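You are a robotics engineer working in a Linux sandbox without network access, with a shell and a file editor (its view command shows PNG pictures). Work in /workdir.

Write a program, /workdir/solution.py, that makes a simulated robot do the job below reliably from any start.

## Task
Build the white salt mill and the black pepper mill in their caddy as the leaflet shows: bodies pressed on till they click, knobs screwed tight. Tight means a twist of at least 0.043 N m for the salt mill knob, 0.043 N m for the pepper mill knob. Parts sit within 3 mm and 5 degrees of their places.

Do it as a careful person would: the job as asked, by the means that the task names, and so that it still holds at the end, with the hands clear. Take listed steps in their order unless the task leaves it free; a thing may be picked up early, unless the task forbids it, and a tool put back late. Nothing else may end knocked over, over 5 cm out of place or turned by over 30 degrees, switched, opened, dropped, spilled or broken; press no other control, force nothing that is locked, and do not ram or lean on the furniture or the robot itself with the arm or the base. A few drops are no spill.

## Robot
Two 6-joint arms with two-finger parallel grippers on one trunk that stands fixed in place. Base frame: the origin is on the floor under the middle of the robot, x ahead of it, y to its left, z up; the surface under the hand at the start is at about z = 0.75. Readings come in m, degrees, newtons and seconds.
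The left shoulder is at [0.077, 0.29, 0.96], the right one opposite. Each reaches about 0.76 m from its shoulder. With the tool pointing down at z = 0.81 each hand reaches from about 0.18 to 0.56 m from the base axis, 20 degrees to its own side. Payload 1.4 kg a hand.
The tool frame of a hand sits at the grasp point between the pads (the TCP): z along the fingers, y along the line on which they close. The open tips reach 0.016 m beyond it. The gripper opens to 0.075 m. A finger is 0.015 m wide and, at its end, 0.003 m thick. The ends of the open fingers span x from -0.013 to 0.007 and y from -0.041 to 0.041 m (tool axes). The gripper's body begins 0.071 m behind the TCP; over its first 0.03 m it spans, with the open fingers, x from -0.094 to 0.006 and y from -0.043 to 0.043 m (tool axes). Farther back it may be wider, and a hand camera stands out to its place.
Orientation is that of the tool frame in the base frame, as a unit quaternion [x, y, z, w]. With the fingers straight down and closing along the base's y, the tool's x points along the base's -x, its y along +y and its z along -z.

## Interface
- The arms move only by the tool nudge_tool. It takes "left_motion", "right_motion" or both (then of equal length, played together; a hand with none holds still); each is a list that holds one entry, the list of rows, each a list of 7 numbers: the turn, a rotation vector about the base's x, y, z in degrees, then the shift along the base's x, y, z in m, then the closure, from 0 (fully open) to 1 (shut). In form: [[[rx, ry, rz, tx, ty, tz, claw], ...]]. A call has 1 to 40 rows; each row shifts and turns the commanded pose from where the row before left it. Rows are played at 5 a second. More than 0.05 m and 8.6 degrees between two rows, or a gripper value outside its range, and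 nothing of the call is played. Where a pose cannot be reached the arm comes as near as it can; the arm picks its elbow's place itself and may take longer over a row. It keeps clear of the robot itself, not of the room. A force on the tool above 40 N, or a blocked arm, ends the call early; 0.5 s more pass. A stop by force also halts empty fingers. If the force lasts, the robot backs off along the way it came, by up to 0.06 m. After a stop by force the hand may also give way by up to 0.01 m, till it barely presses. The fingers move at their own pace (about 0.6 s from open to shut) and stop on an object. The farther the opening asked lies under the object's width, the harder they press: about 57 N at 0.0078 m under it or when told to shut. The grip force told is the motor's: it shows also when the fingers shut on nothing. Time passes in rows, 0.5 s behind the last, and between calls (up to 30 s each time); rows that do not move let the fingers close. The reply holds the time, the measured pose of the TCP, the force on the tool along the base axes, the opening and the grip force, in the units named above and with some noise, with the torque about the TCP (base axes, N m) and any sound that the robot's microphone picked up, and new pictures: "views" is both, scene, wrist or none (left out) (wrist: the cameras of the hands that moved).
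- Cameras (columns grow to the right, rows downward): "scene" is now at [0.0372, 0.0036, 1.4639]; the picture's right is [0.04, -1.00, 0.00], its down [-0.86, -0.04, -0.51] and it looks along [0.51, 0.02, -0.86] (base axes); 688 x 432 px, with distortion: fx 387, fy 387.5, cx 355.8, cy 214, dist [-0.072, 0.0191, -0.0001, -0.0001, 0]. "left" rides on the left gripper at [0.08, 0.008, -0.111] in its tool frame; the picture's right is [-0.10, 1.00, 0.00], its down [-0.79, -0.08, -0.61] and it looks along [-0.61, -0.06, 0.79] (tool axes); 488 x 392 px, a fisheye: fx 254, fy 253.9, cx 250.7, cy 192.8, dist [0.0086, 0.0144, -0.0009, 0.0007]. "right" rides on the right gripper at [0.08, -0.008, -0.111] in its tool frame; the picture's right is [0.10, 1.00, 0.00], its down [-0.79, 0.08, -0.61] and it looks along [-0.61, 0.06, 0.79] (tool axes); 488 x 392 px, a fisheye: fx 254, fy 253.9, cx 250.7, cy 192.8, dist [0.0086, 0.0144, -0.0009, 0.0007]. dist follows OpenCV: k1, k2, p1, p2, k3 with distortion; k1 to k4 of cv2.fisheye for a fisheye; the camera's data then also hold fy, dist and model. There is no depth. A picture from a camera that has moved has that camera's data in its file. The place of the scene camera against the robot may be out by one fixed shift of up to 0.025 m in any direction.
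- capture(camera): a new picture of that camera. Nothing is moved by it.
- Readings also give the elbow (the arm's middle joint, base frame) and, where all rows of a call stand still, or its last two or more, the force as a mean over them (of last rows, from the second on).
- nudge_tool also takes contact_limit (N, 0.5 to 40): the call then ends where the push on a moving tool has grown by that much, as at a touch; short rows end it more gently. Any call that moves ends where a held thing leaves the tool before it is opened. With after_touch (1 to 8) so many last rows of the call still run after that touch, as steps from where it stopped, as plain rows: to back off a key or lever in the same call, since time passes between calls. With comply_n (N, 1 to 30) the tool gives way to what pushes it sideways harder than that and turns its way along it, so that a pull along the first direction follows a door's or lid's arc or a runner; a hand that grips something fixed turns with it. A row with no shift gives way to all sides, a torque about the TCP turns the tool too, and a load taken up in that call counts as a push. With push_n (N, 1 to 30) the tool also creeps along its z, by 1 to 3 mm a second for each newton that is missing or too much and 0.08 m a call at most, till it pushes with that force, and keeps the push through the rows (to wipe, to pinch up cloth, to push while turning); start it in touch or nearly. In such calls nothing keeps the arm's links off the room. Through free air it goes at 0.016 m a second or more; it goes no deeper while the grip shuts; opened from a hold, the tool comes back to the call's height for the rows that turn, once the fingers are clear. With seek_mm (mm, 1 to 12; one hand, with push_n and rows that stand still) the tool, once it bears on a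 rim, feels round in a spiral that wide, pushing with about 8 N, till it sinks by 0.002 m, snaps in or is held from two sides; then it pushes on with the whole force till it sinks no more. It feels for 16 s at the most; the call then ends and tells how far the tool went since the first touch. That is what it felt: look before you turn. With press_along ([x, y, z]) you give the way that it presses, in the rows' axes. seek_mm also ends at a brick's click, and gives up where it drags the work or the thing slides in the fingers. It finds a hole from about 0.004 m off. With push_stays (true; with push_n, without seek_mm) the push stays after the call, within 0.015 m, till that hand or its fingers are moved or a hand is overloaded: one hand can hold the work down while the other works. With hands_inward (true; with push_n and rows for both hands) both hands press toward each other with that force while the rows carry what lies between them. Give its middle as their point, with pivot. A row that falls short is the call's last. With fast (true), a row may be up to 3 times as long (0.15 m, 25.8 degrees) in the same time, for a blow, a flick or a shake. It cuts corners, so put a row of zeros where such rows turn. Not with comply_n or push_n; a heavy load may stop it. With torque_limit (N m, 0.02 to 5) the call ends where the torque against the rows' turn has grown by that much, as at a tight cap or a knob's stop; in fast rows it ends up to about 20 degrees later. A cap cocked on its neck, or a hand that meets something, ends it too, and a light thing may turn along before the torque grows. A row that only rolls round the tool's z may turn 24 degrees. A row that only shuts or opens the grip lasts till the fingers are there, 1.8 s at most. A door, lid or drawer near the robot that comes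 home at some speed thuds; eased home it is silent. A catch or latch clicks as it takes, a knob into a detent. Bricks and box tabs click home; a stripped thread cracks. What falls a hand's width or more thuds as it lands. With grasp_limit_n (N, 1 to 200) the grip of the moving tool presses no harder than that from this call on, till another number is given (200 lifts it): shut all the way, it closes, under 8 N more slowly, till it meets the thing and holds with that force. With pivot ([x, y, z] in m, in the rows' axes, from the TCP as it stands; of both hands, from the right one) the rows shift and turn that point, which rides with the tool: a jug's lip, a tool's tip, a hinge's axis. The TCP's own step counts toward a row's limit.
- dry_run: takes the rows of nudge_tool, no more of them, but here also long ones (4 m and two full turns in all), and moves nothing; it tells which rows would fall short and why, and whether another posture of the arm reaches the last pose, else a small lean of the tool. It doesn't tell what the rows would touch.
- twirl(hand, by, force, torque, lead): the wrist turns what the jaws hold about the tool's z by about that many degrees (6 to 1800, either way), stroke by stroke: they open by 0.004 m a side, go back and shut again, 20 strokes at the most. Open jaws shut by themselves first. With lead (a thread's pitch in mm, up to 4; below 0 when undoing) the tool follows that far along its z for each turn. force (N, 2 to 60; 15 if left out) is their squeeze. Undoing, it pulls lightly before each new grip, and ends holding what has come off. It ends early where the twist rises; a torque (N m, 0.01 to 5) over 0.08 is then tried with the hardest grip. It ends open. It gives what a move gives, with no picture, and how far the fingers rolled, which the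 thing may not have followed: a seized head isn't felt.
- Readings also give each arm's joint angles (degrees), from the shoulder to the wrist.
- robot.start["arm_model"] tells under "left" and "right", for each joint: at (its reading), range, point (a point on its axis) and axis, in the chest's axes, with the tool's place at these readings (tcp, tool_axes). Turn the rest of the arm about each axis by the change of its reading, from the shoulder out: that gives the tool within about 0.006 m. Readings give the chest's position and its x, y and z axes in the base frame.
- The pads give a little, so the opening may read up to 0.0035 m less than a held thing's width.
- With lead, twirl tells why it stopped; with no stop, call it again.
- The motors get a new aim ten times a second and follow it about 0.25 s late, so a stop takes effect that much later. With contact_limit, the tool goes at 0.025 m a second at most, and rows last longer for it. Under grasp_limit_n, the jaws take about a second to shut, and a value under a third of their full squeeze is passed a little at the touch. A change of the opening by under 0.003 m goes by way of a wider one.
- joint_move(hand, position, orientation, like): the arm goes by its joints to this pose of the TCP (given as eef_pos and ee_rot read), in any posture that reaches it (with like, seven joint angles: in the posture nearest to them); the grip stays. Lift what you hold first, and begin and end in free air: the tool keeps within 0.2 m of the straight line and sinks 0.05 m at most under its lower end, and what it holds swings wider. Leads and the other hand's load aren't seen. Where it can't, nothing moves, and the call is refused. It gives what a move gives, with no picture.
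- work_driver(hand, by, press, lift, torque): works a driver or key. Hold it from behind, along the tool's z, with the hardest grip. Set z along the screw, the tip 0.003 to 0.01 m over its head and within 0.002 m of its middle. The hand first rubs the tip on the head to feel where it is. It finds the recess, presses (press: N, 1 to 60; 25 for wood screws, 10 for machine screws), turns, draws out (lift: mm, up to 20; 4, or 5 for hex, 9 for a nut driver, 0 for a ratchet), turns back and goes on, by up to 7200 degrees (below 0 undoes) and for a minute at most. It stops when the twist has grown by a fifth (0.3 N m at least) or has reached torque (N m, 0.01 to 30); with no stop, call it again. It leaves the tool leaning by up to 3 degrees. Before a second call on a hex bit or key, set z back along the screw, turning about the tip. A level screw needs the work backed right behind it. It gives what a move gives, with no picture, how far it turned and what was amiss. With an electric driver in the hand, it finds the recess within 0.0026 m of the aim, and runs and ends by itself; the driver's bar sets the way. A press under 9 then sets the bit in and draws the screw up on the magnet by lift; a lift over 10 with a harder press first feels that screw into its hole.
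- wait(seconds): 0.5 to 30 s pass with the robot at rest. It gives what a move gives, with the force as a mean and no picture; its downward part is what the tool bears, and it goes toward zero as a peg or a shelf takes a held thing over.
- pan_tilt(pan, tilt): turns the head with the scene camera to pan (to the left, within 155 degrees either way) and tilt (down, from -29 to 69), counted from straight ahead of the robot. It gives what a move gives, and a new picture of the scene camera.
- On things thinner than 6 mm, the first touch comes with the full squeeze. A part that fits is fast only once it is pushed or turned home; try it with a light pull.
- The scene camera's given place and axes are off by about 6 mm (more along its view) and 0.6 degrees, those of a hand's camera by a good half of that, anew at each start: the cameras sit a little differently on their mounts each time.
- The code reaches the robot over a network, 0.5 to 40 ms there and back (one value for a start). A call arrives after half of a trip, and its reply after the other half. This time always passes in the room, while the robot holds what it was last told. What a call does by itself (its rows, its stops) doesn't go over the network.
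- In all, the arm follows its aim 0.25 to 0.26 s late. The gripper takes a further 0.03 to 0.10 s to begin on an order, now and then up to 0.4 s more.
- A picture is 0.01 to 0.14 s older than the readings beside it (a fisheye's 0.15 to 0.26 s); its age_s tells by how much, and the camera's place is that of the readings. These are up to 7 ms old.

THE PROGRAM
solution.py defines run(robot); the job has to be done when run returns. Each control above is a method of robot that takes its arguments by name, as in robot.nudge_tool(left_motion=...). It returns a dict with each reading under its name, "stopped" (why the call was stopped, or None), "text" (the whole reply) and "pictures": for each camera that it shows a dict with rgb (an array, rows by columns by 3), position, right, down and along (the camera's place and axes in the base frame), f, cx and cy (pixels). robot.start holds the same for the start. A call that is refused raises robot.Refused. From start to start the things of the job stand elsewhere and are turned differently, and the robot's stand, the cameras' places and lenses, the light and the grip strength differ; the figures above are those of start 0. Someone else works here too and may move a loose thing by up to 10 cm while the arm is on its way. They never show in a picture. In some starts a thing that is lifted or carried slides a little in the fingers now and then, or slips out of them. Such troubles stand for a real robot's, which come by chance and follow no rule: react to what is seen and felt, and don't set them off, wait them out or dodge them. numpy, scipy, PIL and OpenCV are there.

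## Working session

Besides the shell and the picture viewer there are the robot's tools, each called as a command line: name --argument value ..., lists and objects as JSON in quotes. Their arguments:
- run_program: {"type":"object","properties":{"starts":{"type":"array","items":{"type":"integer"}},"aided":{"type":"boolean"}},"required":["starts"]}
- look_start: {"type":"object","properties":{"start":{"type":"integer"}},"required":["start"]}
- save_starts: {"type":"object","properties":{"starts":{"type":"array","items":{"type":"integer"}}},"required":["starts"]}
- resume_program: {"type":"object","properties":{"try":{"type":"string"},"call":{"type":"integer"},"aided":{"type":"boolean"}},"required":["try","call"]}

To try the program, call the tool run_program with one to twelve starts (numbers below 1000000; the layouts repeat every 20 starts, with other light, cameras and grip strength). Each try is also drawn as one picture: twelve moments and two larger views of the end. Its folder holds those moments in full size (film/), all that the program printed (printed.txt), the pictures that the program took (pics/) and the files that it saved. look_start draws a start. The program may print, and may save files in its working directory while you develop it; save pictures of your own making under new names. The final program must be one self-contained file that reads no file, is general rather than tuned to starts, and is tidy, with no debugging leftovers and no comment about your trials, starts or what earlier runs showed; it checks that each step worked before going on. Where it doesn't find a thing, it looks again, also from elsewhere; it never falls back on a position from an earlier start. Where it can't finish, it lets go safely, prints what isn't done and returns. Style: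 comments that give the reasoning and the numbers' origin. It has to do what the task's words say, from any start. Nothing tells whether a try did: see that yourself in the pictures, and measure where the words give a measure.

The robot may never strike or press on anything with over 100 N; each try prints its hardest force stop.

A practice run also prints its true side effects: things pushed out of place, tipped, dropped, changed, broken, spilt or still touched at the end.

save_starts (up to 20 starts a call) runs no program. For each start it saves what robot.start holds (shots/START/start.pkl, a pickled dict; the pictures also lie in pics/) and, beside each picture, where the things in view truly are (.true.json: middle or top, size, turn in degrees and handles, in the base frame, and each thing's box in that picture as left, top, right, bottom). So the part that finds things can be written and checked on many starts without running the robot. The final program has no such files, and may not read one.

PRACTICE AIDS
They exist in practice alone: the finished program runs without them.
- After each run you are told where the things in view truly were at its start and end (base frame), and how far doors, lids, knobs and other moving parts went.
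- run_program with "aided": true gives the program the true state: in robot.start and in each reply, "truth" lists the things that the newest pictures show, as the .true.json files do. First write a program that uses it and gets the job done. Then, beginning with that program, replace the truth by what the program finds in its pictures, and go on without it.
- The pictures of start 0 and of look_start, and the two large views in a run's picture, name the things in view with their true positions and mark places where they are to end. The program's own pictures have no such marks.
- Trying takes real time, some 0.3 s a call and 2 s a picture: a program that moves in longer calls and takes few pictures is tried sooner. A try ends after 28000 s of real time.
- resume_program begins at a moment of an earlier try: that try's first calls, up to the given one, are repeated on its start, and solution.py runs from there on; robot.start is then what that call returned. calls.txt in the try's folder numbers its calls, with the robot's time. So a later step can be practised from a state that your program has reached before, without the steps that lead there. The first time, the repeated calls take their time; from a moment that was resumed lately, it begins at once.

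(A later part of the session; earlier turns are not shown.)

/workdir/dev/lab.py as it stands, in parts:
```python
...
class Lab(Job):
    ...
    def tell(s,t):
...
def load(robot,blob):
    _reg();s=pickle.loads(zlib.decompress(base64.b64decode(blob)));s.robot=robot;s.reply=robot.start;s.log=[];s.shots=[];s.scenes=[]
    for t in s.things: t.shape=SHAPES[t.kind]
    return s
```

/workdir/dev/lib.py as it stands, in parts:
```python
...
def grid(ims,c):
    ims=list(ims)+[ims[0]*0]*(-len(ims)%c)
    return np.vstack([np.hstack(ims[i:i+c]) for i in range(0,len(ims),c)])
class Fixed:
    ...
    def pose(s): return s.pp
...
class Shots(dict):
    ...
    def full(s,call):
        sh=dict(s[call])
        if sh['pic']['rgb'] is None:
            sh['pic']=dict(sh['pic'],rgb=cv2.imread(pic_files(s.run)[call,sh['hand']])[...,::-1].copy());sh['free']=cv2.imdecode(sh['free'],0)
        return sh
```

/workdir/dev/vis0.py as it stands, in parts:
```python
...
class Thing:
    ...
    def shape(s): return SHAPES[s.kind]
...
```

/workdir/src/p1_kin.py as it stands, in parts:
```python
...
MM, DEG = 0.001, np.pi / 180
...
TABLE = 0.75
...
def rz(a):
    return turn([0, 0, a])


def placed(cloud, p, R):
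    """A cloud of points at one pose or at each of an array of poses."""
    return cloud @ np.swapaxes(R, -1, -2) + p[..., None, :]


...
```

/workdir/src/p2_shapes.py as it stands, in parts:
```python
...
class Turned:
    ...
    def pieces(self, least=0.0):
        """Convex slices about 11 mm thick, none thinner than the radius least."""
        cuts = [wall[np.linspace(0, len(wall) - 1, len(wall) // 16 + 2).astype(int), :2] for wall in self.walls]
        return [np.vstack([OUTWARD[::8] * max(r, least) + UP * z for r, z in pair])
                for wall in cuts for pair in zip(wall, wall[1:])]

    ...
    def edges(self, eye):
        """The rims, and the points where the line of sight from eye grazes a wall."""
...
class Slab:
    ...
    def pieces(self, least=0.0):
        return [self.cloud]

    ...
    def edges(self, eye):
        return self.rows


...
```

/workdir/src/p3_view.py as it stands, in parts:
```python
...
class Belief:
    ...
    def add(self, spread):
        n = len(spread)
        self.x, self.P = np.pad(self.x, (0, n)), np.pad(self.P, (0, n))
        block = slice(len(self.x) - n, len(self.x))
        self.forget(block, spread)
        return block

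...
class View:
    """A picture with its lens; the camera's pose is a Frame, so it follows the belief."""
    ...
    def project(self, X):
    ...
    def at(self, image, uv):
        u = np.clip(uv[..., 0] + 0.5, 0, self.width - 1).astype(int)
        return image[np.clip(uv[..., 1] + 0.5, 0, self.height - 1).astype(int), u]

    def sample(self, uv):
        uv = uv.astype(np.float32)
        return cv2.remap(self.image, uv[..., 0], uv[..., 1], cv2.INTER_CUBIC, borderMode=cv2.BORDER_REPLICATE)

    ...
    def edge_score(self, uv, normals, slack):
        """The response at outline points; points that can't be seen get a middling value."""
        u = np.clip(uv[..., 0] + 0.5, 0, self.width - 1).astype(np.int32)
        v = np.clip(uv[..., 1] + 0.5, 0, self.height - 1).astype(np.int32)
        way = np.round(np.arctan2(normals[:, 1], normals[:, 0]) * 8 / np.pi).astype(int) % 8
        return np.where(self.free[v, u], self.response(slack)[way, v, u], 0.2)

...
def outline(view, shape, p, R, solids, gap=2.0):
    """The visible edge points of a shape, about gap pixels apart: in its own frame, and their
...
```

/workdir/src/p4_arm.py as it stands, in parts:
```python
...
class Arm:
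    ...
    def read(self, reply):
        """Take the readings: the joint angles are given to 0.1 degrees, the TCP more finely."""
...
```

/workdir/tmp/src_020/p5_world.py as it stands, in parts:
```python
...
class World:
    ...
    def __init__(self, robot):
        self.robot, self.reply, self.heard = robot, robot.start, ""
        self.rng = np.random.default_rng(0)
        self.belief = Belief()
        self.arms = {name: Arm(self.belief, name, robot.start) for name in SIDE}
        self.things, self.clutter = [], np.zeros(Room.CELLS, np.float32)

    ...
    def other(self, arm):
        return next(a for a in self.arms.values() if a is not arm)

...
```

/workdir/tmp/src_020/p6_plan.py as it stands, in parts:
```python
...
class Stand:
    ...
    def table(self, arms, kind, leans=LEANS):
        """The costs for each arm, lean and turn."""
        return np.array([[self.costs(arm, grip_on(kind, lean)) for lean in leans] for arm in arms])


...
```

run_program --starts '[110,111,112,113,114,115,116,117,118,119]' --aided true

```text
start 110: the program ran to its end; ended at 62 s after 17 calls; force stops 0; side effects: none; picture: runs/022_start110/film.png
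truly, at the start (base frame, m): mill caddy middle [0.371, -0.117, 0.759], turned -101.0 degrees; salt mill foot middle [0.656, 0.0, 0.759], turned 146.0 degrees; salt grinder shaft middle [0.655, -0.09, 0.819], turned -77.0 degrees; salt grinder ring middle [0.515, 0.252, 0.757], turned -31.0 degrees; mill spring middle [0.539, 0.139, 0.758], turned 174.0 degrees; salt mill head middle [0.64, 0.187, 0.767], turned 74.0 degrees; pepper mill foot middle [0.45, -0.366, 0.759], turned 105.0 degrees; pepper grinder shaft middle [0.668, -0.149, 0.819], turned -77.0 degrees; pepper grinder ring middle [0.501, -0.091, 0.757], turned 174.0 degrees; mill spring middle [0.51, -0.191, 0.758], turned -66.0 degrees; pepper mill head middle [0.514, -0.517, 0.767], turned 34.0 degrees; salt mill body middle [0.48, 0.004, 0.794], turned 74.0 degrees; salt mill knob middle [0.493, 0.168, 0.758], turned -154.0 degrees; pepper mill body middle [0.586, -0.413, 0.794], turned 82.0 degrees; pepper mill knob middle [0.579, -0.218, 0.758], turned 93.0 degrees; shaft holder middle [0.662, -0.119, 0.756], turned -77.0 degrees
truly, at the end (base frame, m): mill caddy middle [0.371, -0.117, 0.759], turned -101.0 degrees; salt grinder shaft middle [0.655, -0.09, 0.819], turned -77.0 degrees; salt grinder ring middle [0.515, 0.252, 0.757], turned -31.0 degrees; mill spring middle [0.539, 0.139, 0.758], turned 174.0 degrees; salt mill head middle [0.64, 0.187, 0.767], turned 74.0 degrees; pepper mill foot middle [0.45, -0.366, 0.759], turned 105.0 degrees; pepper grinder shaft middle [0.668, -0.149, 0.819], turned -77.0 degrees; pepper grinder ring middle [0.501, -0.091, 0.757], turned 174.0 degrees; mill spring middle [0.51, -0.191, 0.758], turned -66.0 degrees; pepper mill head middle [0.514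, -0.517, 0.767], turned 34.0 degrees; salt mill body middle [0.48, 0.004, 0.794], turned 74.0 degrees; salt mill knob middle [0.493, 0.168, 0.758], turned -154.0 degrees; pepper mill body middle [0.586, -0.413, 0.794], turned 82.0 degrees; pepper mill knob middle [0.579, -0.218, 0.758], turned 93.0 degrees; shaft holder middle [0.662, -0.119, 0.756], turned -77.0 degrees

start 111: the program ran to its end; ended at 66 s after 17 calls; force stops 0; side effects: none; picture: runs/022_start111/film.png
truly, at the start (base frame, m): mill caddy middle [0.435, -0.03, 0.759], turned 172.0 degrees; salt mill foot middle [0.287, 0.044, 0.759], turned -16.0 degrees; salt grinder shaft middle [0.611, -0.062, 0.819], turned -77.0 degrees; salt grinder ring middle [0.592, 0.193, 0.757], turned -172.0 degrees; mill spring middle [0.532, 0.169, 0.758], turned -141.0 degrees; salt mill head middle [0.516, 0.304, 0.767], turned -90.0 degrees; pepper mill foot middle [0.34, -0.276, 0.759], turned -112.0 degrees; pepper grinder shaft middle [0.624, -0.121, 0.819], turned -77.0 degrees; pepper grinder ring middle [0.467, -0.153, 0.757], turned 105.0 degrees; mill spring middle [0.412, -0.165, 0.758], turned -91.0 degrees; pepper mill head middle [0.627, -0.346, 0.767], turned 117.0 degrees; salt mill body middle [0.438, 0.074, 0.794], turned 22.0 degrees; salt mill knob middle [0.638, -0.005, 0.758], turned 105.0 degrees; pepper mill body middle [0.426, -0.386, 0.794], turned 172.0 degrees; pepper mill knob middle [0.564, -0.242, 0.758], turned -29.0 degrees; shaft holder middle [0.617, -0.092, 0.756], turned -77.0 degrees
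truly, at the end (base frame, m): mill caddy middle [0.435, -0.03, 0.759], turned 172.0 degrees; salt mill foot middle [0.287, 0.044, 0.759], turned -16.0 degrees; salt grinder shaft middle [0.611, -0.062, 0.819], turned -77.0 degrees; salt grinder ring middle [0.592, 0.193, 0.757], turned -172.0 degrees; mill spring middle [0.532, 0.169, 0.758], turned -141.0 degrees; salt mill head middle [0.516, 0.304, 0.767], turned -90.0 degrees; pepper mill foot middle [0.34, -0.276, 0.759], turned -112.0 degrees; pepper grinder shaft middle [0.624, -0.121, 0.819], turned -77.0 degrees; pepper grinder ring middle [0.467, -0.153, 0.757], turned 105.0 degrees; mill spring middle [0.412, -0.165, 0.758], turned -91.0 degrees; pepper mill head middle [0.627, -0.346, 0.767], turned 117.0 degrees; salt mill body middle [0.438, 0.074, 0.794], turned 22.0 degrees; pepper mill body middle [0.426, -0.386, 0.794], turned 172.0 degrees; pepper mill knob middle [0.564, -0.242, 0.758], turned -29.0 degrees; shaft holder middle [0.617, -0.092, 0.756], turned -77.0 degrees

start 112: the program ran to its end; ended at 63 s after 17 calls; force stops 0; side effects: none; picture: runs/022_start112/film.png
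truly, at the start (base frame, m): mill caddy middle [0.489, 0.025, 0.759], turned -90.0 degrees; salt mill foot middle [0.682, 0.375, 0.759], turned -22.0 degrees; salt grinder shaft middle [0.574, 0.079, 0.819], turned -81.0 degrees; salt grinder ring middle [0.465, 0.452, 0.757], turned -142.0 degrees; mill spring middle [0.526, 0.242, 0.758], turned 17.0 degrees; salt mill head middle [0.588, 0.197, 0.767], turned -77.0 degrees; pepper mill foot middle [0.418, -0.3, 0.759], turned 61.0 degrees; pepper grinder shaft middle [0.584, 0.02, 0.819], turned -81.0 degrees; pepper grinder ring middle [0.508, -0.121, 0.757], turned 156.0 degrees; mill spring middle [0.497, -0.247, 0.758], turned -167.0 degrees; pepper mill head middle [0.418, -0.13, 0.767], turned -83.0 degrees; salt mill body middle [0.358, -0.007, 0.794], turned -145.0 degrees; salt mill knob middle [0.518, 0.17, 0.758], turned 157.0 degrees; pepper mill body middle [0.337, -0.196, 0.794], turned -3.0 degrees; pepper mill knob middle [0.584, -0.09, 0.758], turned -112.0 degrees; shaft holder middle [0.579, 0.049, 0.756], turned -81.0 degrees
truly, at the end (base frame, m): mill caddy middle [0.489, 0.025, 0.759], turned -90.0 degrees; salt mill foot middle [0.682, 0.375, 0.759], turned -22.0 degrees; salt grinder shaft middle [0.574, 0.079, 0.819], turned -81.0 degrees; salt grinder ring middle [0.465, 0.452, 0.757], turned -142.0 degrees; mill spring middle [0.526, 0.242, 0.758], turned 17.0 degrees; salt mill head middle [0.588, 0.197, 0.767], turned -77.0 degrees; pepper mill foot middle [0.418, -0.3, 0.759], turned 61.0 degrees; pepper grinder ring middle [0.508, -0.121, 0.757], turned 156.0 degrees; mill spring middle [0.497, -0.247, 0.758], turned -167.0 degrees; pepper mill head middle [0.418, -0.13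, 0.767], turned -83.0 degrees; salt mill body middle [0.358, -0.007, 0.794], turned -145.0 degrees; salt mill knob middle [0.518, 0.17, 0.758], turned 157.0 degrees; pepper mill body middle [0.337, -0.196, 0.794], turned -3.0 degrees; pepper mill knob middle [0.584, -0.09, 0.758], turned -112.0 degrees; shaft holder middle [0.579, 0.049, 0.756], turned -81.0 degrees; juicer jug middle [0.504, -0.523, 0.78], turned -174.0 degrees

start 113: the program ran to its end; ended at 63 s after 17 calls; force stops 0; side effects: none; picture: runs/022_start113/film.png
truly, at the start (base frame, m): mill caddy middle [0.532, 0.145, 0.759], turned -102.0 degrees; salt mill foot middle [0.432, 0.373, 0.759], turned 4.0 degrees; salt grinder shaft middle [0.635, 0.048, 0.819], turned -90.0 degrees; salt grinder ring middle [0.338, 0.244, 0.757], turned 49.0 degrees; mill spring middle [0.593, 0.264, 0.758], turned 107.0 degrees; salt mill head middle [0.659, 0.284, 0.767], turned -3.0 degrees; pepper mill foot middle [0.528, -0.004, 0.759], turned 70.0 degrees; pepper grinder shaft middle [0.635, -0.012, 0.819], turned -90.0 degrees; pepper grinder ring middle [0.529, -0.169, 0.757], turned 36.0 degrees; mill spring middle [0.525, -0.334, 0.758], turned 147.0 degrees; pepper mill head middle [0.66, 0.164, 0.767], turned 120.0 degrees; salt mill body middle [0.345, 0.12, 0.794], turned -121.0 degrees; salt mill knob middle [0.427, 0.034, 0.758], turned 88.0 degrees; pepper mill body middle [0.607, -0.187, 0.794], turned -51.0 degrees; pepper mill knob middle [0.419, -0.082, 0.758], turned -71.0 degrees; shaft holder middle [0.635, 0.018, 0.756], turned -90.0 degrees
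truly, at the end (base frame, m): mill caddy middle [0.532, 0.145, 0.759], turned -102.0 degrees; salt mill foot middle [0.432, 0.373, 0.759], turned 4.0 degrees; salt grinder ring middle [0.338, 0.244, 0.757], turned 49.0 degrees; mill spring middle [0.593, 0.264, 0.758], turned 107.0 degrees; salt mill head middle [0.659, 0.284, 0.767], turned -3.0 degrees; pepper mill foot middle [0.528, -0.004, 0.759], turned 70.0 degrees; pepper grinder ring middle [0.529, -0.169, 0.757], turned 36.0 degrees; mill spring middle [0.525, -0.334, 0.758], turned 147.0 degrees; pepper mill head middle [0.66, 0.164, 0.767], turned 120.0 degrees; salt mill body middle [0.345, 0.12, 0.794], turned -121.0 degrees; salt mill knob middle [0.427, 0.034, 0.758], turned 88.0 degrees; pepper mill body middle [0.607, -0.187, 0.794], turned -51.0 degrees; pepper mill knob middle [0.419, -0.082, 0.758], turned -71.0 degrees; shaft holder middle [0.635, 0.018, 0.756], turned -90.0 degrees

start 114: the program ran to its end; ended at 64 s after 17 calls; force stops 0; side effects: none; picture: runs/022_start114/film.png
truly, at the start (base frame, m): mill caddy middle [0.458, 0.061, 0.759], turned 11.0 degrees; salt mill foot middle [0.577, 0.23, 0.759], turned -80.0 degrees; salt grinder shaft middle [0.627, 0.069, 0.819], turned -93.0 degrees; salt grinder ring middle [0.52, 0.318, 0.757], turned -55.0 degrees; salt mill head middle [0.625, 0.325, 0.767], turned -99.0 degrees; pepper mill foot middle [0.413, -0.204, 0.759], turned -4.0 degrees; pepper grinder shaft middle [0.624, 0.009, 0.819], turned -93.0 degrees; pepper grinder ring middle [0.556, -0.204, 0.757], turned -147.0 degrees; mill spring middle [0.486, -0.155, 0.758], turned -61.0 degrees; pepper mill head middle [0.308, 0.082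, 0.767], turned 38.0 degrees; salt mill body middle [0.488, 0.226, 0.794], turned 129.0 degrees; salt mill knob middle [0.287, 0.413, 0.758], turned -11.0 degrees; pepper mill body middle [0.494, -0.087, 0.794], turned -80.0 degrees; pepper mill knob middle [0.338, -0.021, 0.758], turned 164.0 degrees; juicer jug middle [0.504, -0.473, 0.78], turned -174.0 degrees; juicer motor base middle [0.493, -0.645, 0.779], turned -90.0 degrees
truly, at the end (base frame, m): mill caddy middle [0.458, 0.061, 0.759], turned 11.0 degrees; salt mill foot middle [0.577, 0.23, 0.759], turned -80.0 degrees; salt grinder shaft middle [0.627, 0.069, 0.819], turned -93.0 degrees; salt grinder ring middle [0.52, 0.318, 0.757], turned -55.0 degrees; mill spring middle [0.537, 0.379, 0.758], turned 72.0 degrees; salt mill head middle [0.625, 0.325, 0.767], turned -99.0 degrees; pepper mill foot middle [0.413, -0.204, 0.759], turned -4.0 degrees; pepper grinder ring middle [0.556, -0.204, 0.757], turned -147.0 degrees; mill spring middle [0.486, -0.155, 0.758], turned -61.0 degrees; pepper mill head middle [0.308, 0.082, 0.767], turned 38.0 degrees; salt mill body middle [0.488, 0.226, 0.794], turned 129.0 degrees; salt mill knob middle [0.287, 0.413, 0.758], turned -11.0 degrees; pepper mill body middle [0.494, -0.087, 0.794], turned -80.0 degrees; pepper mill knob middle [0.338, -0.021, 0.758], turned 164.0 degrees; shaft holder middle [0.625, 0.039, 0.756], turned -93.0 degrees; juicer jug middle [0.504, -0.473, 0.78], turned -174.0 degrees

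start 115: the program ran to its end; ended at 64 s after 17 calls; force stops 0; side effects: none; picture: runs/022_start115/film.png
truly, at the start (base frame, m): mill caddy middle [0.352, 0.057, 0.759], turned 97.0 degrees; salt mill foot middle [0.558, 0.27, 0.759], turned 132.0 degrees; salt grinder shaft middle [0.625, 0.085, 0.819], turned -84.0 degrees; salt grinder ring middle [0.464, 0.113, 0.757], turned 2.0 degrees; mill spring middle [0.509, 0.12, 0.758], turned 161.0 degrees; salt mill head middle [0.556, 0.381, 0.767], turned 67.0 degrees; pepper mill foot middle [0.475, -0.172, 0.759], turned -79.0 degrees; pepper grinder shaft middle [0.631, 0.026, 0.819], turned -84.0 degrees; pepper grinder ring middle [0.546, -0.001, 0.757], turned -179.0 degrees; pepper mill head middle [0.683, -0.066, 0.767], turned -115.0 degrees; salt mill body middle [0.465, 0.363, 0.794], turned 123.0 degrees; salt mill knob middle [0.459, 0.428, 0.758], turned 106.0 degrees; pepper mill body middle [0.593, -0.173, 0.794], turned -134.0 degrees; pepper mill knob middle [0.489, 0.062, 0.758], turned 18.0 degrees; juicer jug middle [0.554, -0.473, 0.78], turned -174.0 degrees; juicer motor base middle [0.543, -0.645, 0.779], turned -90.0 degrees
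truly, at the end (base frame, m): mill caddy middle [0.352, 0.057, 0.759], turned 97.0 degrees; salt mill foot middle [0.558, 0.27, 0.759], turned 132.0 degrees; salt grinder shaft middle [0.625, 0.085, 0.819], turned -84.0 degrees; salt grinder ring middle [0.464, 0.113, 0.757], turned 2.0 degrees; mill spring middle [0.509, 0.12, 0.758], turned 161.0 degrees; salt mill head middle [0.556, 0.381, 0.767], turned 67.0 degrees; pepper mill foot middle [0.475, -0.172, 0.759], turned -79.0 degrees; pepper grinder shaft middle [0.631, 0.026, 0.819], turned -84.0 degrees; pepper mill head middle [0.683, -0.066, 0.767], turned -115.0 degrees; salt mill body middle [0.465, 0.363, 0.794], turned 123.0 degrees; salt mill knob middle [0.459, 0.428, 0.758], turned 106.0 degrees; pepper mill body middle [0.593, -0.173, 0.794], turned -134.0 degrees; pepper mill knob middle [0.489, 0.062, 0.758], turned 18.0 degrees; shaft holder middle [0.628, 0.055, 0.756], turned -84.0 degrees; juicer jug middle [0.554, -0.473, 0.78], turned -174.0 degrees

start 116: the program ran to its end; ended at 63 s after 17 calls; force stops 0; side effects: none; picture: runs/022_start116/film.png
truly, at the start (base frame, m): mill caddy middle [0.519, 0.078, 0.759], turned -82.0 degrees; salt mill foot middle [0.4, 0.388, 0.759], turned -119.0 degrees; salt grinder shaft middle [0.622, 0.177, 0.819], turned -86.0 degrees; salt grinder ring middle [0.525, 0.294, 0.757], turned -58.0 degrees; mill spring middle [0.465, 0.243, 0.758], turned -110.0 degrees; salt mill head middle [0.532, -0.106, 0.767], turned -28.0 degrees; pepper mill foot middle [0.395, -0.266, 0.759], turned 152.0 degrees; pepper grinder shaft middle [0.626, 0.117, 0.819], turned -86.0 degrees; pepper grinder ring middle [0.408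, 0.094, 0.757], turned -91.0 degrees; mill spring middle [0.458, -0.053, 0.758], turned 96.0 degrees; pepper mill head middle [0.617, 0.001, 0.767], turned -102.0 degrees; salt mill body middle [0.388, 0.204, 0.794], turned -59.0 degrees; salt mill knob middle [0.652, 0.233, 0.758], turned -14.0 degrees; pepper mill body middle [0.337, 0.005, 0.794], turned -107.0 degrees; pepper mill knob middle [0.324, -0.114, 0.758], turned 13.0 degrees
truly, at the end (base frame, m): mill caddy middle [0.519, 0.078, 0.759], turned -82.0 degrees; salt mill foot middle [0.4, 0.388, 0.759], turned -119.0 degrees; salt grinder shaft middle [0.622, 0.177, 0.819], turned -86.0 degrees; salt grinder ring middle [0.525, 0.294, 0.757], turned -58.0 degrees; mill spring middle [0.465, 0.243, 0.758], turned -110.0 degrees; salt mill head middle [0.532, -0.106, 0.767], turned -28.0 degrees; pepper mill foot middle [0.395, -0.266, 0.759], turned 152.0 degrees; pepper grinder shaft middle [0.626, 0.117, 0.819], turned -86.0 degrees; pepper grinder ring middle [0.408, 0.094, 0.757], turned -91.0 degrees; mill spring middle [0.458, -0.053, 0.758], turned 96.0 degrees; salt mill body middle [0.388, 0.204, 0.794], turned -59.0 degrees; salt mill knob middle [0.652, 0.233, 0.758], turned -14.0 degrees; pepper mill body middle [0.337, 0.005, 0.794], turned -107.0 degrees; pepper mill knob middle [0.324, -0.114, 0.758], turned 13.0 degrees; shaft holder middle [0.624, 0.147, 0.756], turned -86.0 degrees; juicer jug middle [0.504, -0.473, 0.78], turned -174.0 degrees

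start 117: the program ran to its end; ended at 63 s after 17 calls; force stops 0; side effects: none; picture: runs/022_start117/film.png
truly, at the start (base frame, m): mill caddy middle [0.391, 0.143, 0.759], turned -157.0 degrees; salt mill foot middle [0.402, 0.459, 0.759], turned -75.0 degrees; salt grinder shaft middle [0.571, 0.235, 0.819], turned -82.0 degrees; salt grinder ring middle [0.476, 0.348, 0.757], turned -37.0 degrees; mill spring middle [0.458, 0.241, 0.758], turned 173.0 degrees; salt mill head middle [0.582, 0.102, 0.767], turned -176.0 degrees; pepper mill foot middle [0.684, -0.214, 0.759], turned 51.0 degrees; pepper grinder shaft middle [0.579, 0.176, 0.819], turned -82.0 degrees; pepper grinder ring middle [0.631, -0.01, 0.757], turned 82.0 degrees; mill spring middle [0.473, -0.154, 0.758], turned 105.0 degrees; pepper mill head middle [0.402, -0.083, 0.767], turned -75.0 degrees; salt mill body middle [0.397, 0.007, 0.794], turned -2.0 degrees; salt mill knob middle [0.42, 0.34, 0.758], turned -158.0 degrees; pepper mill body middle [0.66, -0.091, 0.794], turned -164.0 degrees; pepper mill knob middle [0.431, -0.199, 0.758], turned -37.0 degrees; juicer jug middle [0.504, -0.423, 0.78], turned -174.0 degrees
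truly, at the end (base frame, m): mill caddy middle [0.391, 0.143, 0.759], turned -157.0 degrees; salt mill foot middle [0.402, 0.459, 0.759], turned -75.0 degrees; salt grinder shaft middle [0.571, 0.235, 0.819], turned -82.0 degrees; salt grinder ring middle [0.476, 0.348, 0.757], turned -37.0 degrees; mill spring middle [0.458, 0.241, 0.758], turned 173.0 degrees; salt mill head middle [0.582, 0.102, 0.767], turned -176.0 degrees; pepper mill foot middle [0.684, -0.214, 0.759], turned 51.0 degrees; pepper grinder shaft middle [0.579, 0.176, 0.819], turned -82.0 degrees; mill spring middle [0.473, -0.154, 0.758], turned 105.0 degrees; pepper mill head middle [0.402, -0.083, 0.767], turned -75.0 degrees; salt mill body middle [0.397, 0.007, 0.794], turned -2.0 degrees; salt mill knob middle [0.42, 0.34, 0.758], turned -158.0 degrees; pepper mill body middle [0.66, -0.091, 0.794], turned -164.0 degrees; pepper mill knob middle [0.431, -0.199, 0.758], turned -37.0 degrees; shaft holder middle [0.575, 0.205, 0.756], turned -82.0 degrees; juicer jug middle [0.504, -0.423, 0.78], turned -174.0 degrees

start 118: the program ran to its end; ended at 66 s after 17 calls; force stops 0; side effects: none; picture: runs/022_start118/film.png
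truly, at the start (base frame, m): mill caddy middle [0.508, -0.216, 0.759], turned -176.0 degrees; salt mill foot middle [0.68, 0.249, 0.759], turned 107.0 degrees; salt grinder shaft middle [0.478, -0.062, 0.819], turned -103.0 degrees; salt grinder ring middle [0.477, 0.327, 0.757], turned -92.0 degrees; mill spring middle [0.412, 0.185, 0.758], turned -143.0 degrees; salt mill head middle [0.484, 0.207, 0.767], turned 77.0 degrees; pepper mill foot middle [0.354, -0.173, 0.759], turned -143.0 degrees; pepper grinder shaft middle [0.465, -0.121, 0.819], turned -103.0 degrees; pepper grinder ring middle [0.531, -0.338, 0.757], turned -169.0 degrees; mill spring middle [0.295, -0.275, 0.758], turned 18.0 degrees; pepper mill head middle [0.39, 0.034, 0.767], turned 29.0 degrees; salt mill body middle [0.509, 0.057, 0.794], turned 26.0 degrees; salt mill knob middle [0.323, 0.219, 0.758], turned 6.0 degrees; pepper mill body middle [0.592, 0.085, 0.794], turned 87.0 degrees; pepper mill knob middle [0.349, -0.237, 0.758], turned 178.0 degrees; shaft holder middle [0.471, -0.091, 0.756], turned -103.0 degrees
truly, at the end (base frame, m): mill caddy middle [0.508, -0.216, 0.759], turned -176.0 degrees; salt mill foot middle [0.68, 0.249, 0.759], turned 107.0 degrees; salt grinder shaft middle [0.478, -0.062, 0.819], turned -103.0 degrees; salt grinder ring middle [0.477, 0.327, 0.757], turned -92.0 degrees; mill spring middle [0.412, 0.185, 0.758], turned -143.0 degrees; salt mill head middle [0.484, 0.207, 0.767], turned 77.0 degrees; pepper mill foot middle [0.354, -0.173, 0.759], turned -143.0 degrees; pepper grinder shaft middle [0.465, -0.121, 0.819], turned -103.0 degrees; pepper grinder ring middle [0.531, -0.338, 0.757], turned -169.0 degrees; mill spring middle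 [0.295, -0.275, 0.758], turned 18.0 degrees; pepper mill head middle [0.39, 0.034, 0.767], turned 29.0 degrees; salt mill body middle [0.509, 0.057, 0.794], turned 26.0 degrees; salt mill knob middle [0.323, 0.219, 0.758], turned 6.0 degrees; pepper mill body middle [0.592, 0.085, 0.794], turned 87.0 degrees; pepper mill knob middle [0.349, -0.237, 0.758], turned 178.0 degrees; shaft holder middle [0.471, -0.091, 0.756], turned -103.0 degrees

start 119: the program ran to its end; ended at 64 s after 17 calls; force stops 0; side effects: none; picture: runs/022_start119/film.png
truly, at the start (base frame, m): mill caddy middle [0.538, 0.04, 0.759], turned -89.0 degrees; salt mill foot middle [0.328, 0.389, 0.759], turned 24.0 degrees; salt grinder shaft middle [0.631, 0.034, 0.819], turned -81.0 degrees; salt grinder ring middle [0.401, 0.079, 0.757], turned 51.0 degrees; mill spring middle [0.563, 0.167, 0.758], turned 94.0 degrees; salt mill head middle [0.535, -0.109, 0.767], turned 81.0 degrees; pepper mill foot middle [0.653, -0.198, 0.759], turned -175.0 degrees; pepper grinder shaft middle [0.64, -0.025, 0.819], turned -81.0 degrees; pepper grinder ring middle [0.553, -0.186, 0.757], turned -87.0 degrees; mill spring middle [0.378, -0.322, 0.758], turned 108.0 degrees; pepper mill head middle [0.619, 0.232, 0.767], turned 9.0 degrees; salt mill body middle [0.557, 0.361, 0.794], turned -158.0 degrees; salt mill knob middle [0.412, 0.228, 0.758], turned 136.0 degrees; pepper mill body middle [0.387, -0.136, 0.794], turned -169.0 degrees; pepper mill knob middle [0.476, -0.142, 0.758], turned -16.0 degrees; pulp sweep middle [0.622, -0.406, 0.757], turned -40.0 degrees
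truly, at the end (base frame, m): mill caddy middle [0.538, 0.04, 0.759], turned -89.0 degrees; salt mill foot middle [0.328, 0.389, 0.759], turned 24.0 degrees; salt grinder shaft middle [0.631, 0.034, 0.819], turned -81.0 degrees; salt grinder ring middle [0.401, 0.079, 0.757], turned 51.0 degrees; mill spring middle [0.563, 0.167, 0.758], turned 94.0 degrees; salt mill head middle [0.535, -0.109, 0.767], turned 81.0 degrees; pepper mill foot middle [0.653, -0.198, 0.759], turned -175.0 degrees; pepper grinder shaft middle [0.64, -0.025, 0.819], turned -81.0 degrees; pepper grinder ring middle [0.553, -0.186, 0.757], turned -87.0 degrees; mill spring middle [0.378, -0.322, 0.758], turned 108.0 degrees; pepper mill head middle [0.619, 0.232, 0.767], turned 9.0 degrees; salt mill body middle [0.557, 0.361, 0.794], turned -158.0 degrees; salt mill knob middle [0.412, 0.228, 0.758], turned 136.0 degrees; pepper mill body middle [0.387, -0.136, 0.794], turned -169.0 degrees; pepper mill knob middle [0.476, -0.142, 0.758], turned -16.0 degrees; shaft holder middle [0.636, 0.005, 0.756], turned -81.0 degrees
```

```bash
cd /workdir && export OMP_NUM_THREADS=1 && cat > tmp/t.py <<'E'
exec(open('/workdir/dev/lib.py').read())
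def pv(pic): return View(pic,Fixed(np.array(pic['position']),np.array([pic['right'],pic['down'],pic['along']]).T))
ims=[]
for st in (110,112,117,114,115,105):
    A=pickle.load(open(glob.glob(f'runs/02[12]_start{st}/all.pkl')[0],'rb'))
    v=pv(A[3]['pictures']['scene'])
    x,y=np.meshgrid(np.arange(.85,.15,-.002),np.arange(.66,-.7,-.002),indexing='ij')
    uv=v.project(np.stack([x,y,x*0+.75],-1)).reshape(*x.shape,2)
    ims.append(np.clip(v.sample(uv),0,255).astype(np.uint8)[...,::-1])
cv2.imwrite('tmp/a.png',cv2.resize(grid(ims,2),None,fx=1.4,fy=1.4))
E
python3 tmp/t.py
```

```text
(no output)
```

View /workdir/tmp/a.png

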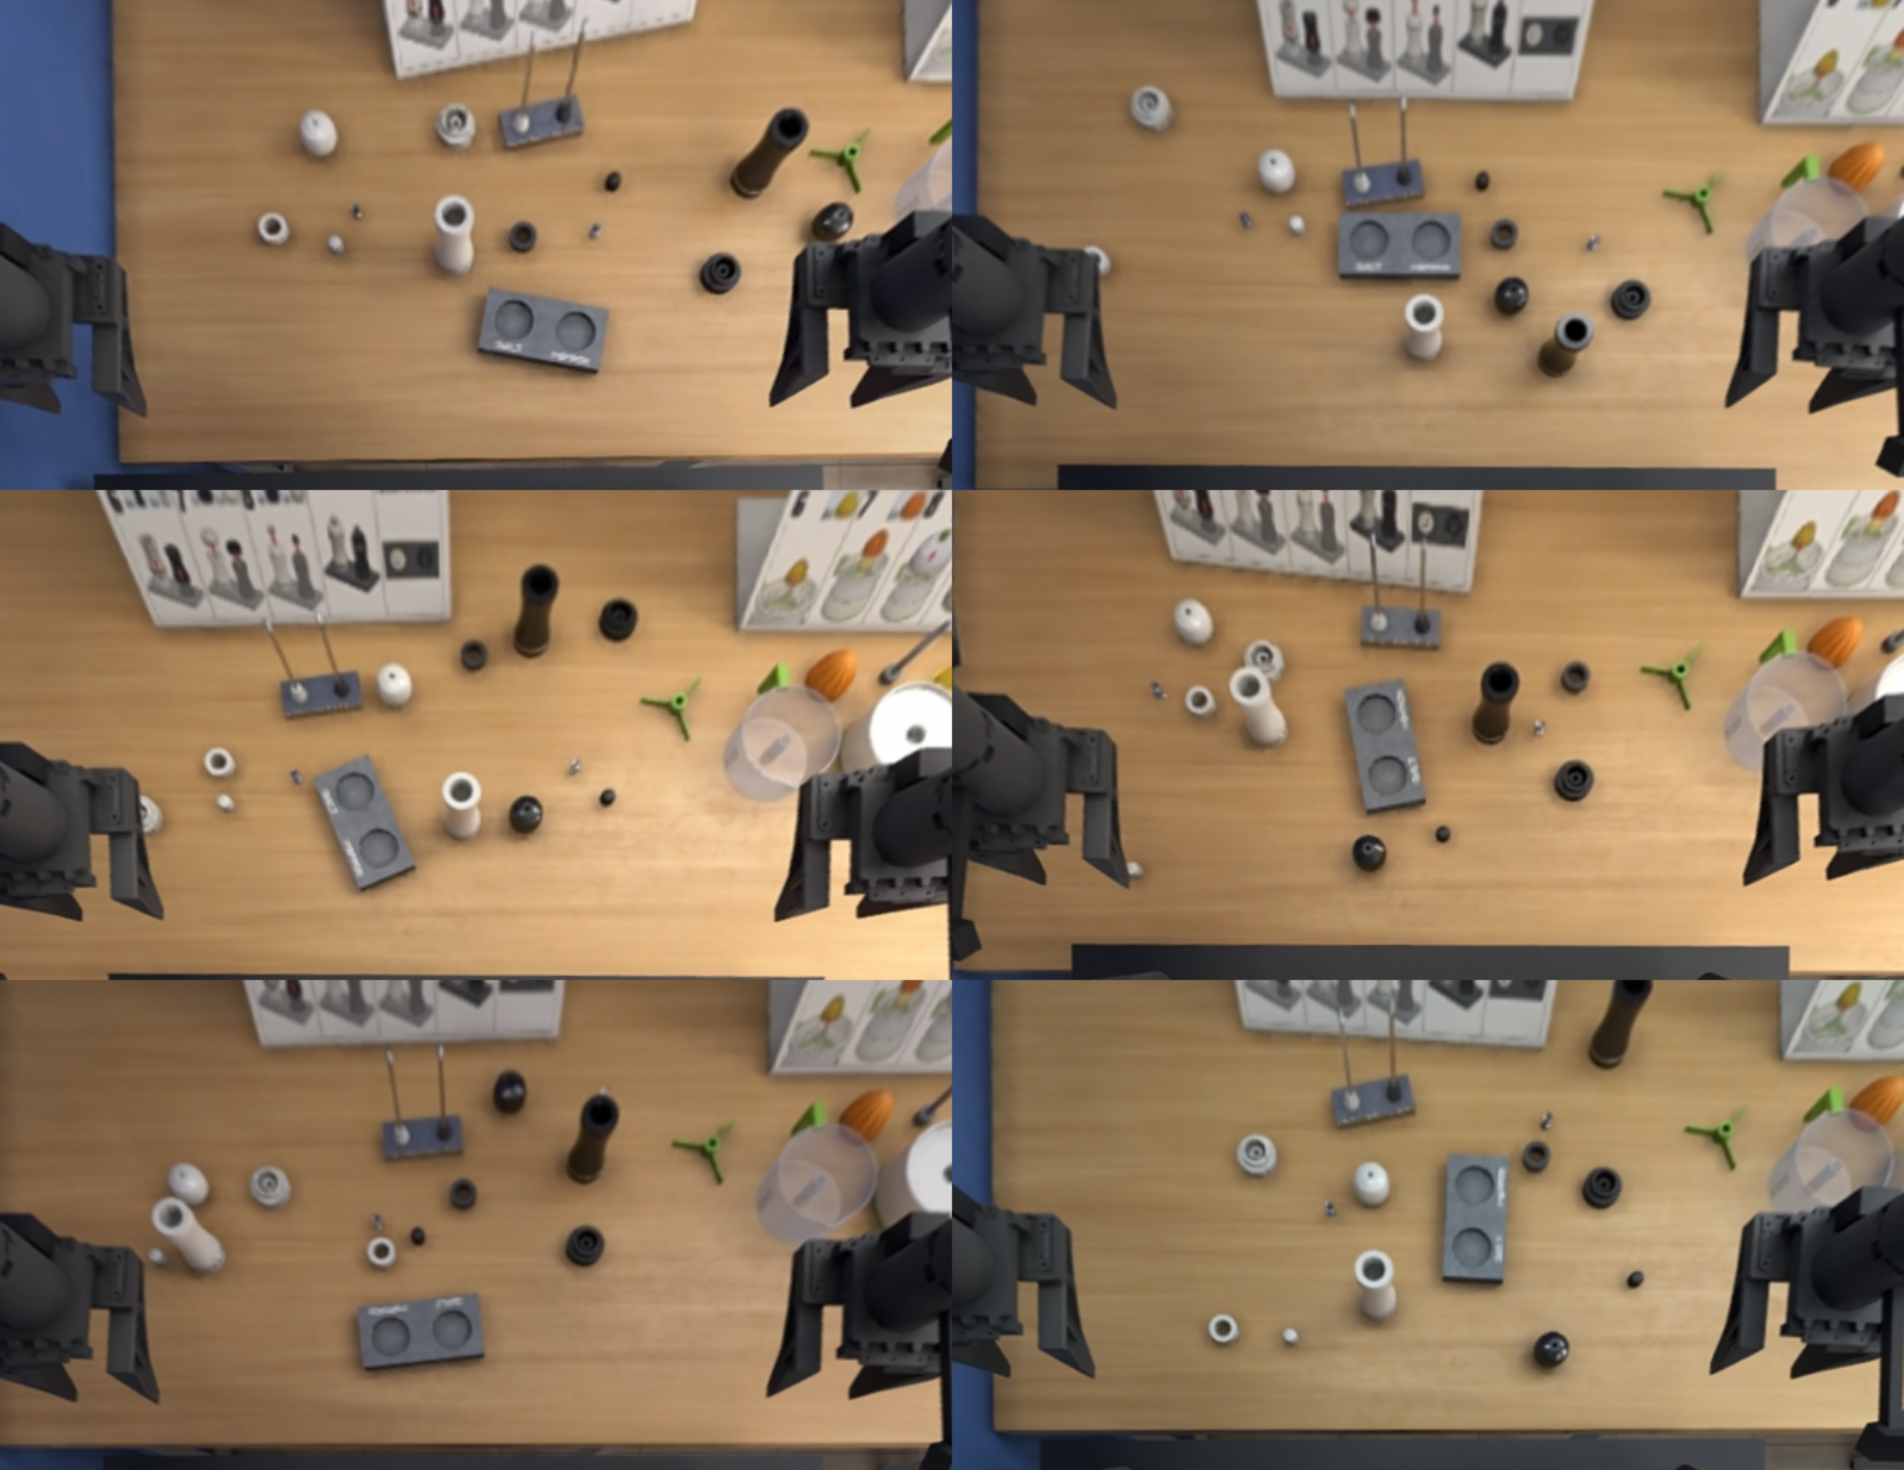

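```bash
cd /workdir && export OMP_NUM_THREADS=1 && git -C . status >/dev/null 2>&1; mv src/p5_world.py src/p6_world.py 2>/dev/null; mv src/p6_plan.py src/p7_plan.py; mv src/p7_hands.py src/p8_hands.py; cat > src/p5_find.py <<'E'

# ---------------------------------------------------------------- finding things

# Maps of the table have cells of 2 mm, and reach farther than the hands do.
CELL, CORNER, CELLS = 2 * MM, np.array([0.0, -0.8]), (480, 800)
GRID = np.dstack([CORNER + CELL * np.dstack(np.indices(CELLS)), np.full(CELLS, TABLE)])


def cell(X):
    return np.clip((X[..., :2] - CORNER) / CELL + 0.5, 0, np.subtract(CELLS, 1)).astype(np.int32)


def disc(radius):
    return cv2.getStructuringElement(cv2.MORPH_ELLIPSE, (2 * radius + 1,) * 2)


def ramp(value, low, high):
    return np.clip((value - low) / (high - low), 0, 1)


def fill(image, cells, value):
    hull = cv2.convexHull(np.ascontiguousarray(cells[:, ::-1] * 8, np.float32)).round().astype(np.int32)
    return cv2.fillConvexPoly(image, hull, value, shift=3)


class Chart:
    """A picture laid flat on the table, and how clearly each cell shows something other than
    wood. Colours count against the wood nearby, so light, shade and cast don't matter."""

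    def __init__(self, view):
        self.view, self.eye = view, view.p
        uv = view.project(GRID).reshape(*CELLS, 2)
        steep = np.linalg.norm(GRID - view.p, axis=2) < 2.2 * (view.p[2] - TABLE)
        self.seen = (view.at(view.free, uv) > 0) & steep
        red, green, blue = np.log(np.maximum(view.sample(uv), 0) + 6).transpose(2, 0, 1)
        colour = np.dstack([red - blue, green - 0.6 * red - 0.4 * blue, (red + green + blue) / 3])
        # Wood is the only warm colour that covers much of the table.
        usual = np.median(colour[self.seen & (colour[..., 0] > 0.3)], axis=0) if self.seen.any() else np.zeros(3)
        wood = self.seen & (np.abs(colour - usual) < [0.25, 0.1, 0.7]).all(axis=2)
        for _ in range(2):
            weight = np.float32(wood)[..., None]
            sums = cv2.GaussianBlur(cv2.resize(np.dstack([colour * weight, weight]), None, fx=0.25, fy=0.25,
                                               interpolation=cv2.INTER_AREA), (0, 0), 4)
            warmth, tint, light = (colour - cv2.resize((sums[..., :3] + 0.003 * usual) / (sums[..., 3:] + 0.003),
                                                       CELLS[::-1])).transpose(2, 0, 1)
            # The kit is white, grey, steel and black; what is green or orange isn't of it.
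            self.foreign = np.maximum(ramp(tint, 0.1, 0.25), ramp(warmth, 0.25, 0.5)) * ramp(light, -0.9, -0.6)
            self.odd = np.max([ramp(-warmth, 0.08, 0.33), ramp(-light, 0.4, 0.75), self.foreign], axis=0)
            wood = self.seen & (cv2.dilate(self.odd, disc(2)) < 0.2)
        self.light, self.explained = light, np.zeros(CELLS, np.uint8)

    def shadow(self, X):
        """Where points show in the chart, in cells."""
        reach = (self.eye[2] - TABLE) / np.maximum(self.eye[2] - X[..., 2:], 0.02)
        return (self.eye[:2] + (X[..., :2] - self.eye[:2]) * reach - CORNER) / CELL

    def explain(self, thing):
        for X in thing.pieces(0.005):
            fill(self.explained, self.shadow(X), 1)

    def evidence(self):
        """1 for what may be a part, 0 for wood, and a half where the picture can't tell."""
        blind = ~self.seen | (cv2.dilate(self.explained, disc(2)) > 0)
        return np.pad(np.where(blind, 0.5, self.odd * (1 - self.foreign / 2)), 200, constant_values=0.5).astype(np.float32)

    def match(self, evidence, shape, p, R, reach):
        """Shift a shape by up to reach cells to where it covers the most evidence and has the
        least just round it. Returns the difference of the two, and the place."""
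        spots = [self.shadow(placed(X, p, R)) for X in shape.pieces()]
        low = np.floor(np.vstack(spots).min(axis=0)).astype(int) - 5
        high = np.ceil(np.vstack(spots).max(axis=0)).astype(int) + 6
        if (low < reach - 200).any() or (high > np.add(CELLS, 200 - reach)).any():
            return 0.0, p
        inner = np.zeros(high - low, np.uint8)
        for spot in spots:
            fill(inner, spot - low, 1)
        outer = cv2.dilate(inner, disc(4)) - cv2.dilate(inner, disc(1))
        window = evidence[tuple(slice(a + 200 - reach, b + 200 + reach) for a, b in zip(low, high))]
        scores = cv2.matchTemplate(window, np.float32(inner / inner.sum() - outer / outer.sum()), cv2.TM_CCORR)
        shift = np.subtract(np.unravel_index(scores.argmax(), scores.shape), reach)
        return scores.max(), p + np.r_[shift * CELL * (1 - shape.height / 2 / (self.eye[2] - TABLE)), 0]

    def sharpen(self, shape, p, R):
        """Move a shape a little to where its rims lie best on the picture's edges. Returns how
        well they do, and the pose."""
        points, normals = outline(self.view, shape, p, R, [(shape, p, R)], 1.0)
        if len(points) < 5:
            return 0.0, p, R
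        places = p + np.array([(x, y, 0) for x in range(-3, 4) for y in range(-3, 4)]) * MM
        turns = [rz(a * DEG) @ R for a in range(-3, 4)] if isinstance(shape, Slab) else [R]
        uv = self.view.project(np.array([placed(points, places, axes) for axes in turns])).reshape(-1, len(points), 2)
        merits = self.view.edge_score(uv, normals, 0).mean(axis=1)
        return merits.max(), places[merits.argmax() % len(places)], turns[merits.argmax() // len(places)]

    def lightness(self, X):
        cells = cell(self.shadow(X) * CELL + CORNER)
        return self.light[cells[..., 0], cells[..., 1]]

    def sightings(self, shape, least):
        """Poses on the table at which the shape stands out by least or more: (score, p, R)."""
        evidence, found = self.evidence(), []
        girth = min(shape.half) if isinstance(shape, Slab) else shape.radius
        mass = cv2.blur(evidence[200:-200, 200:-200] * (evidence[200:-200, 200:-200] != 0.5), (int(1.4 * girth / CELL),) * 2)
        turns = [rz(a * DEG) for a in range(0, 180, 6)] if isinstance(shape, Slab) else [np.eye(3)]
        # A shape's outline changes slowly with its place, so one serves for a tile of 25 cells.
        for tile in np.unique(np.argwhere(mass > least) // 25, axis=0):
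            p = np.r_[CORNER + (tile * 25 + 12) * CELL, TABLE]
            p[:2] += (self.eye - p)[:2] * shape.height / 2 / (self.eye[2] - TABLE)
            score, p, R = max(((*self.match(evidence, shape, p, R, 13), R) for R in turns), key=lambda m: m[0])
            if score > 0.7 * least:
                score, p = self.match(evidence, shape, p, R, 4)
                if score > least and all(np.linalg.norm(p - other[1]) > 0.008 for other in found):
                    found.append((score, p, R))
        return found
E
cat > dev/det0.py <<'E'
exec(open('/workdir/dev/lib.py').read())
def pv(pic): return View(pic,Fixed(np.array(pic['position']),np.array([pic['right'],pic['down'],pic['along']]).T))
def load(st):
    return pickle.load(open(glob.glob(f'/workdir/runs/02[12]_start{st}/all.pkl')[0],'rb'))
E
cat > tmp/t.py <<'E'
exec(open('/workdir/dev/det0.py').read())
ims=[]
for st in (110,112,117,115):
    A=load(st);t=time.time();c=Chart(pv(A[3]['pictures']['scene']));print(time.time()-t)
    im=np.dstack([c.odd,c.odd*(1-c.foreign),c.odd*(1-c.foreign)*np.clip(c.light+1,0,1)])*255
    ims.append(im[::-1,::-1][30:420,50:750].astype(np.uint8))
cv2.imwrite('tmp/a.png',cv2.resize(grid(ims,2),None,fx=1.3,fy=1.3))
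E
sed -i 's/Room.CELLS/CELLS/' src/p6_world.py; python3 tmp/t.py
```

```text
0.26815104484558105
0.24199914932250977
0.22734808921813965
0.2287001609802246
```

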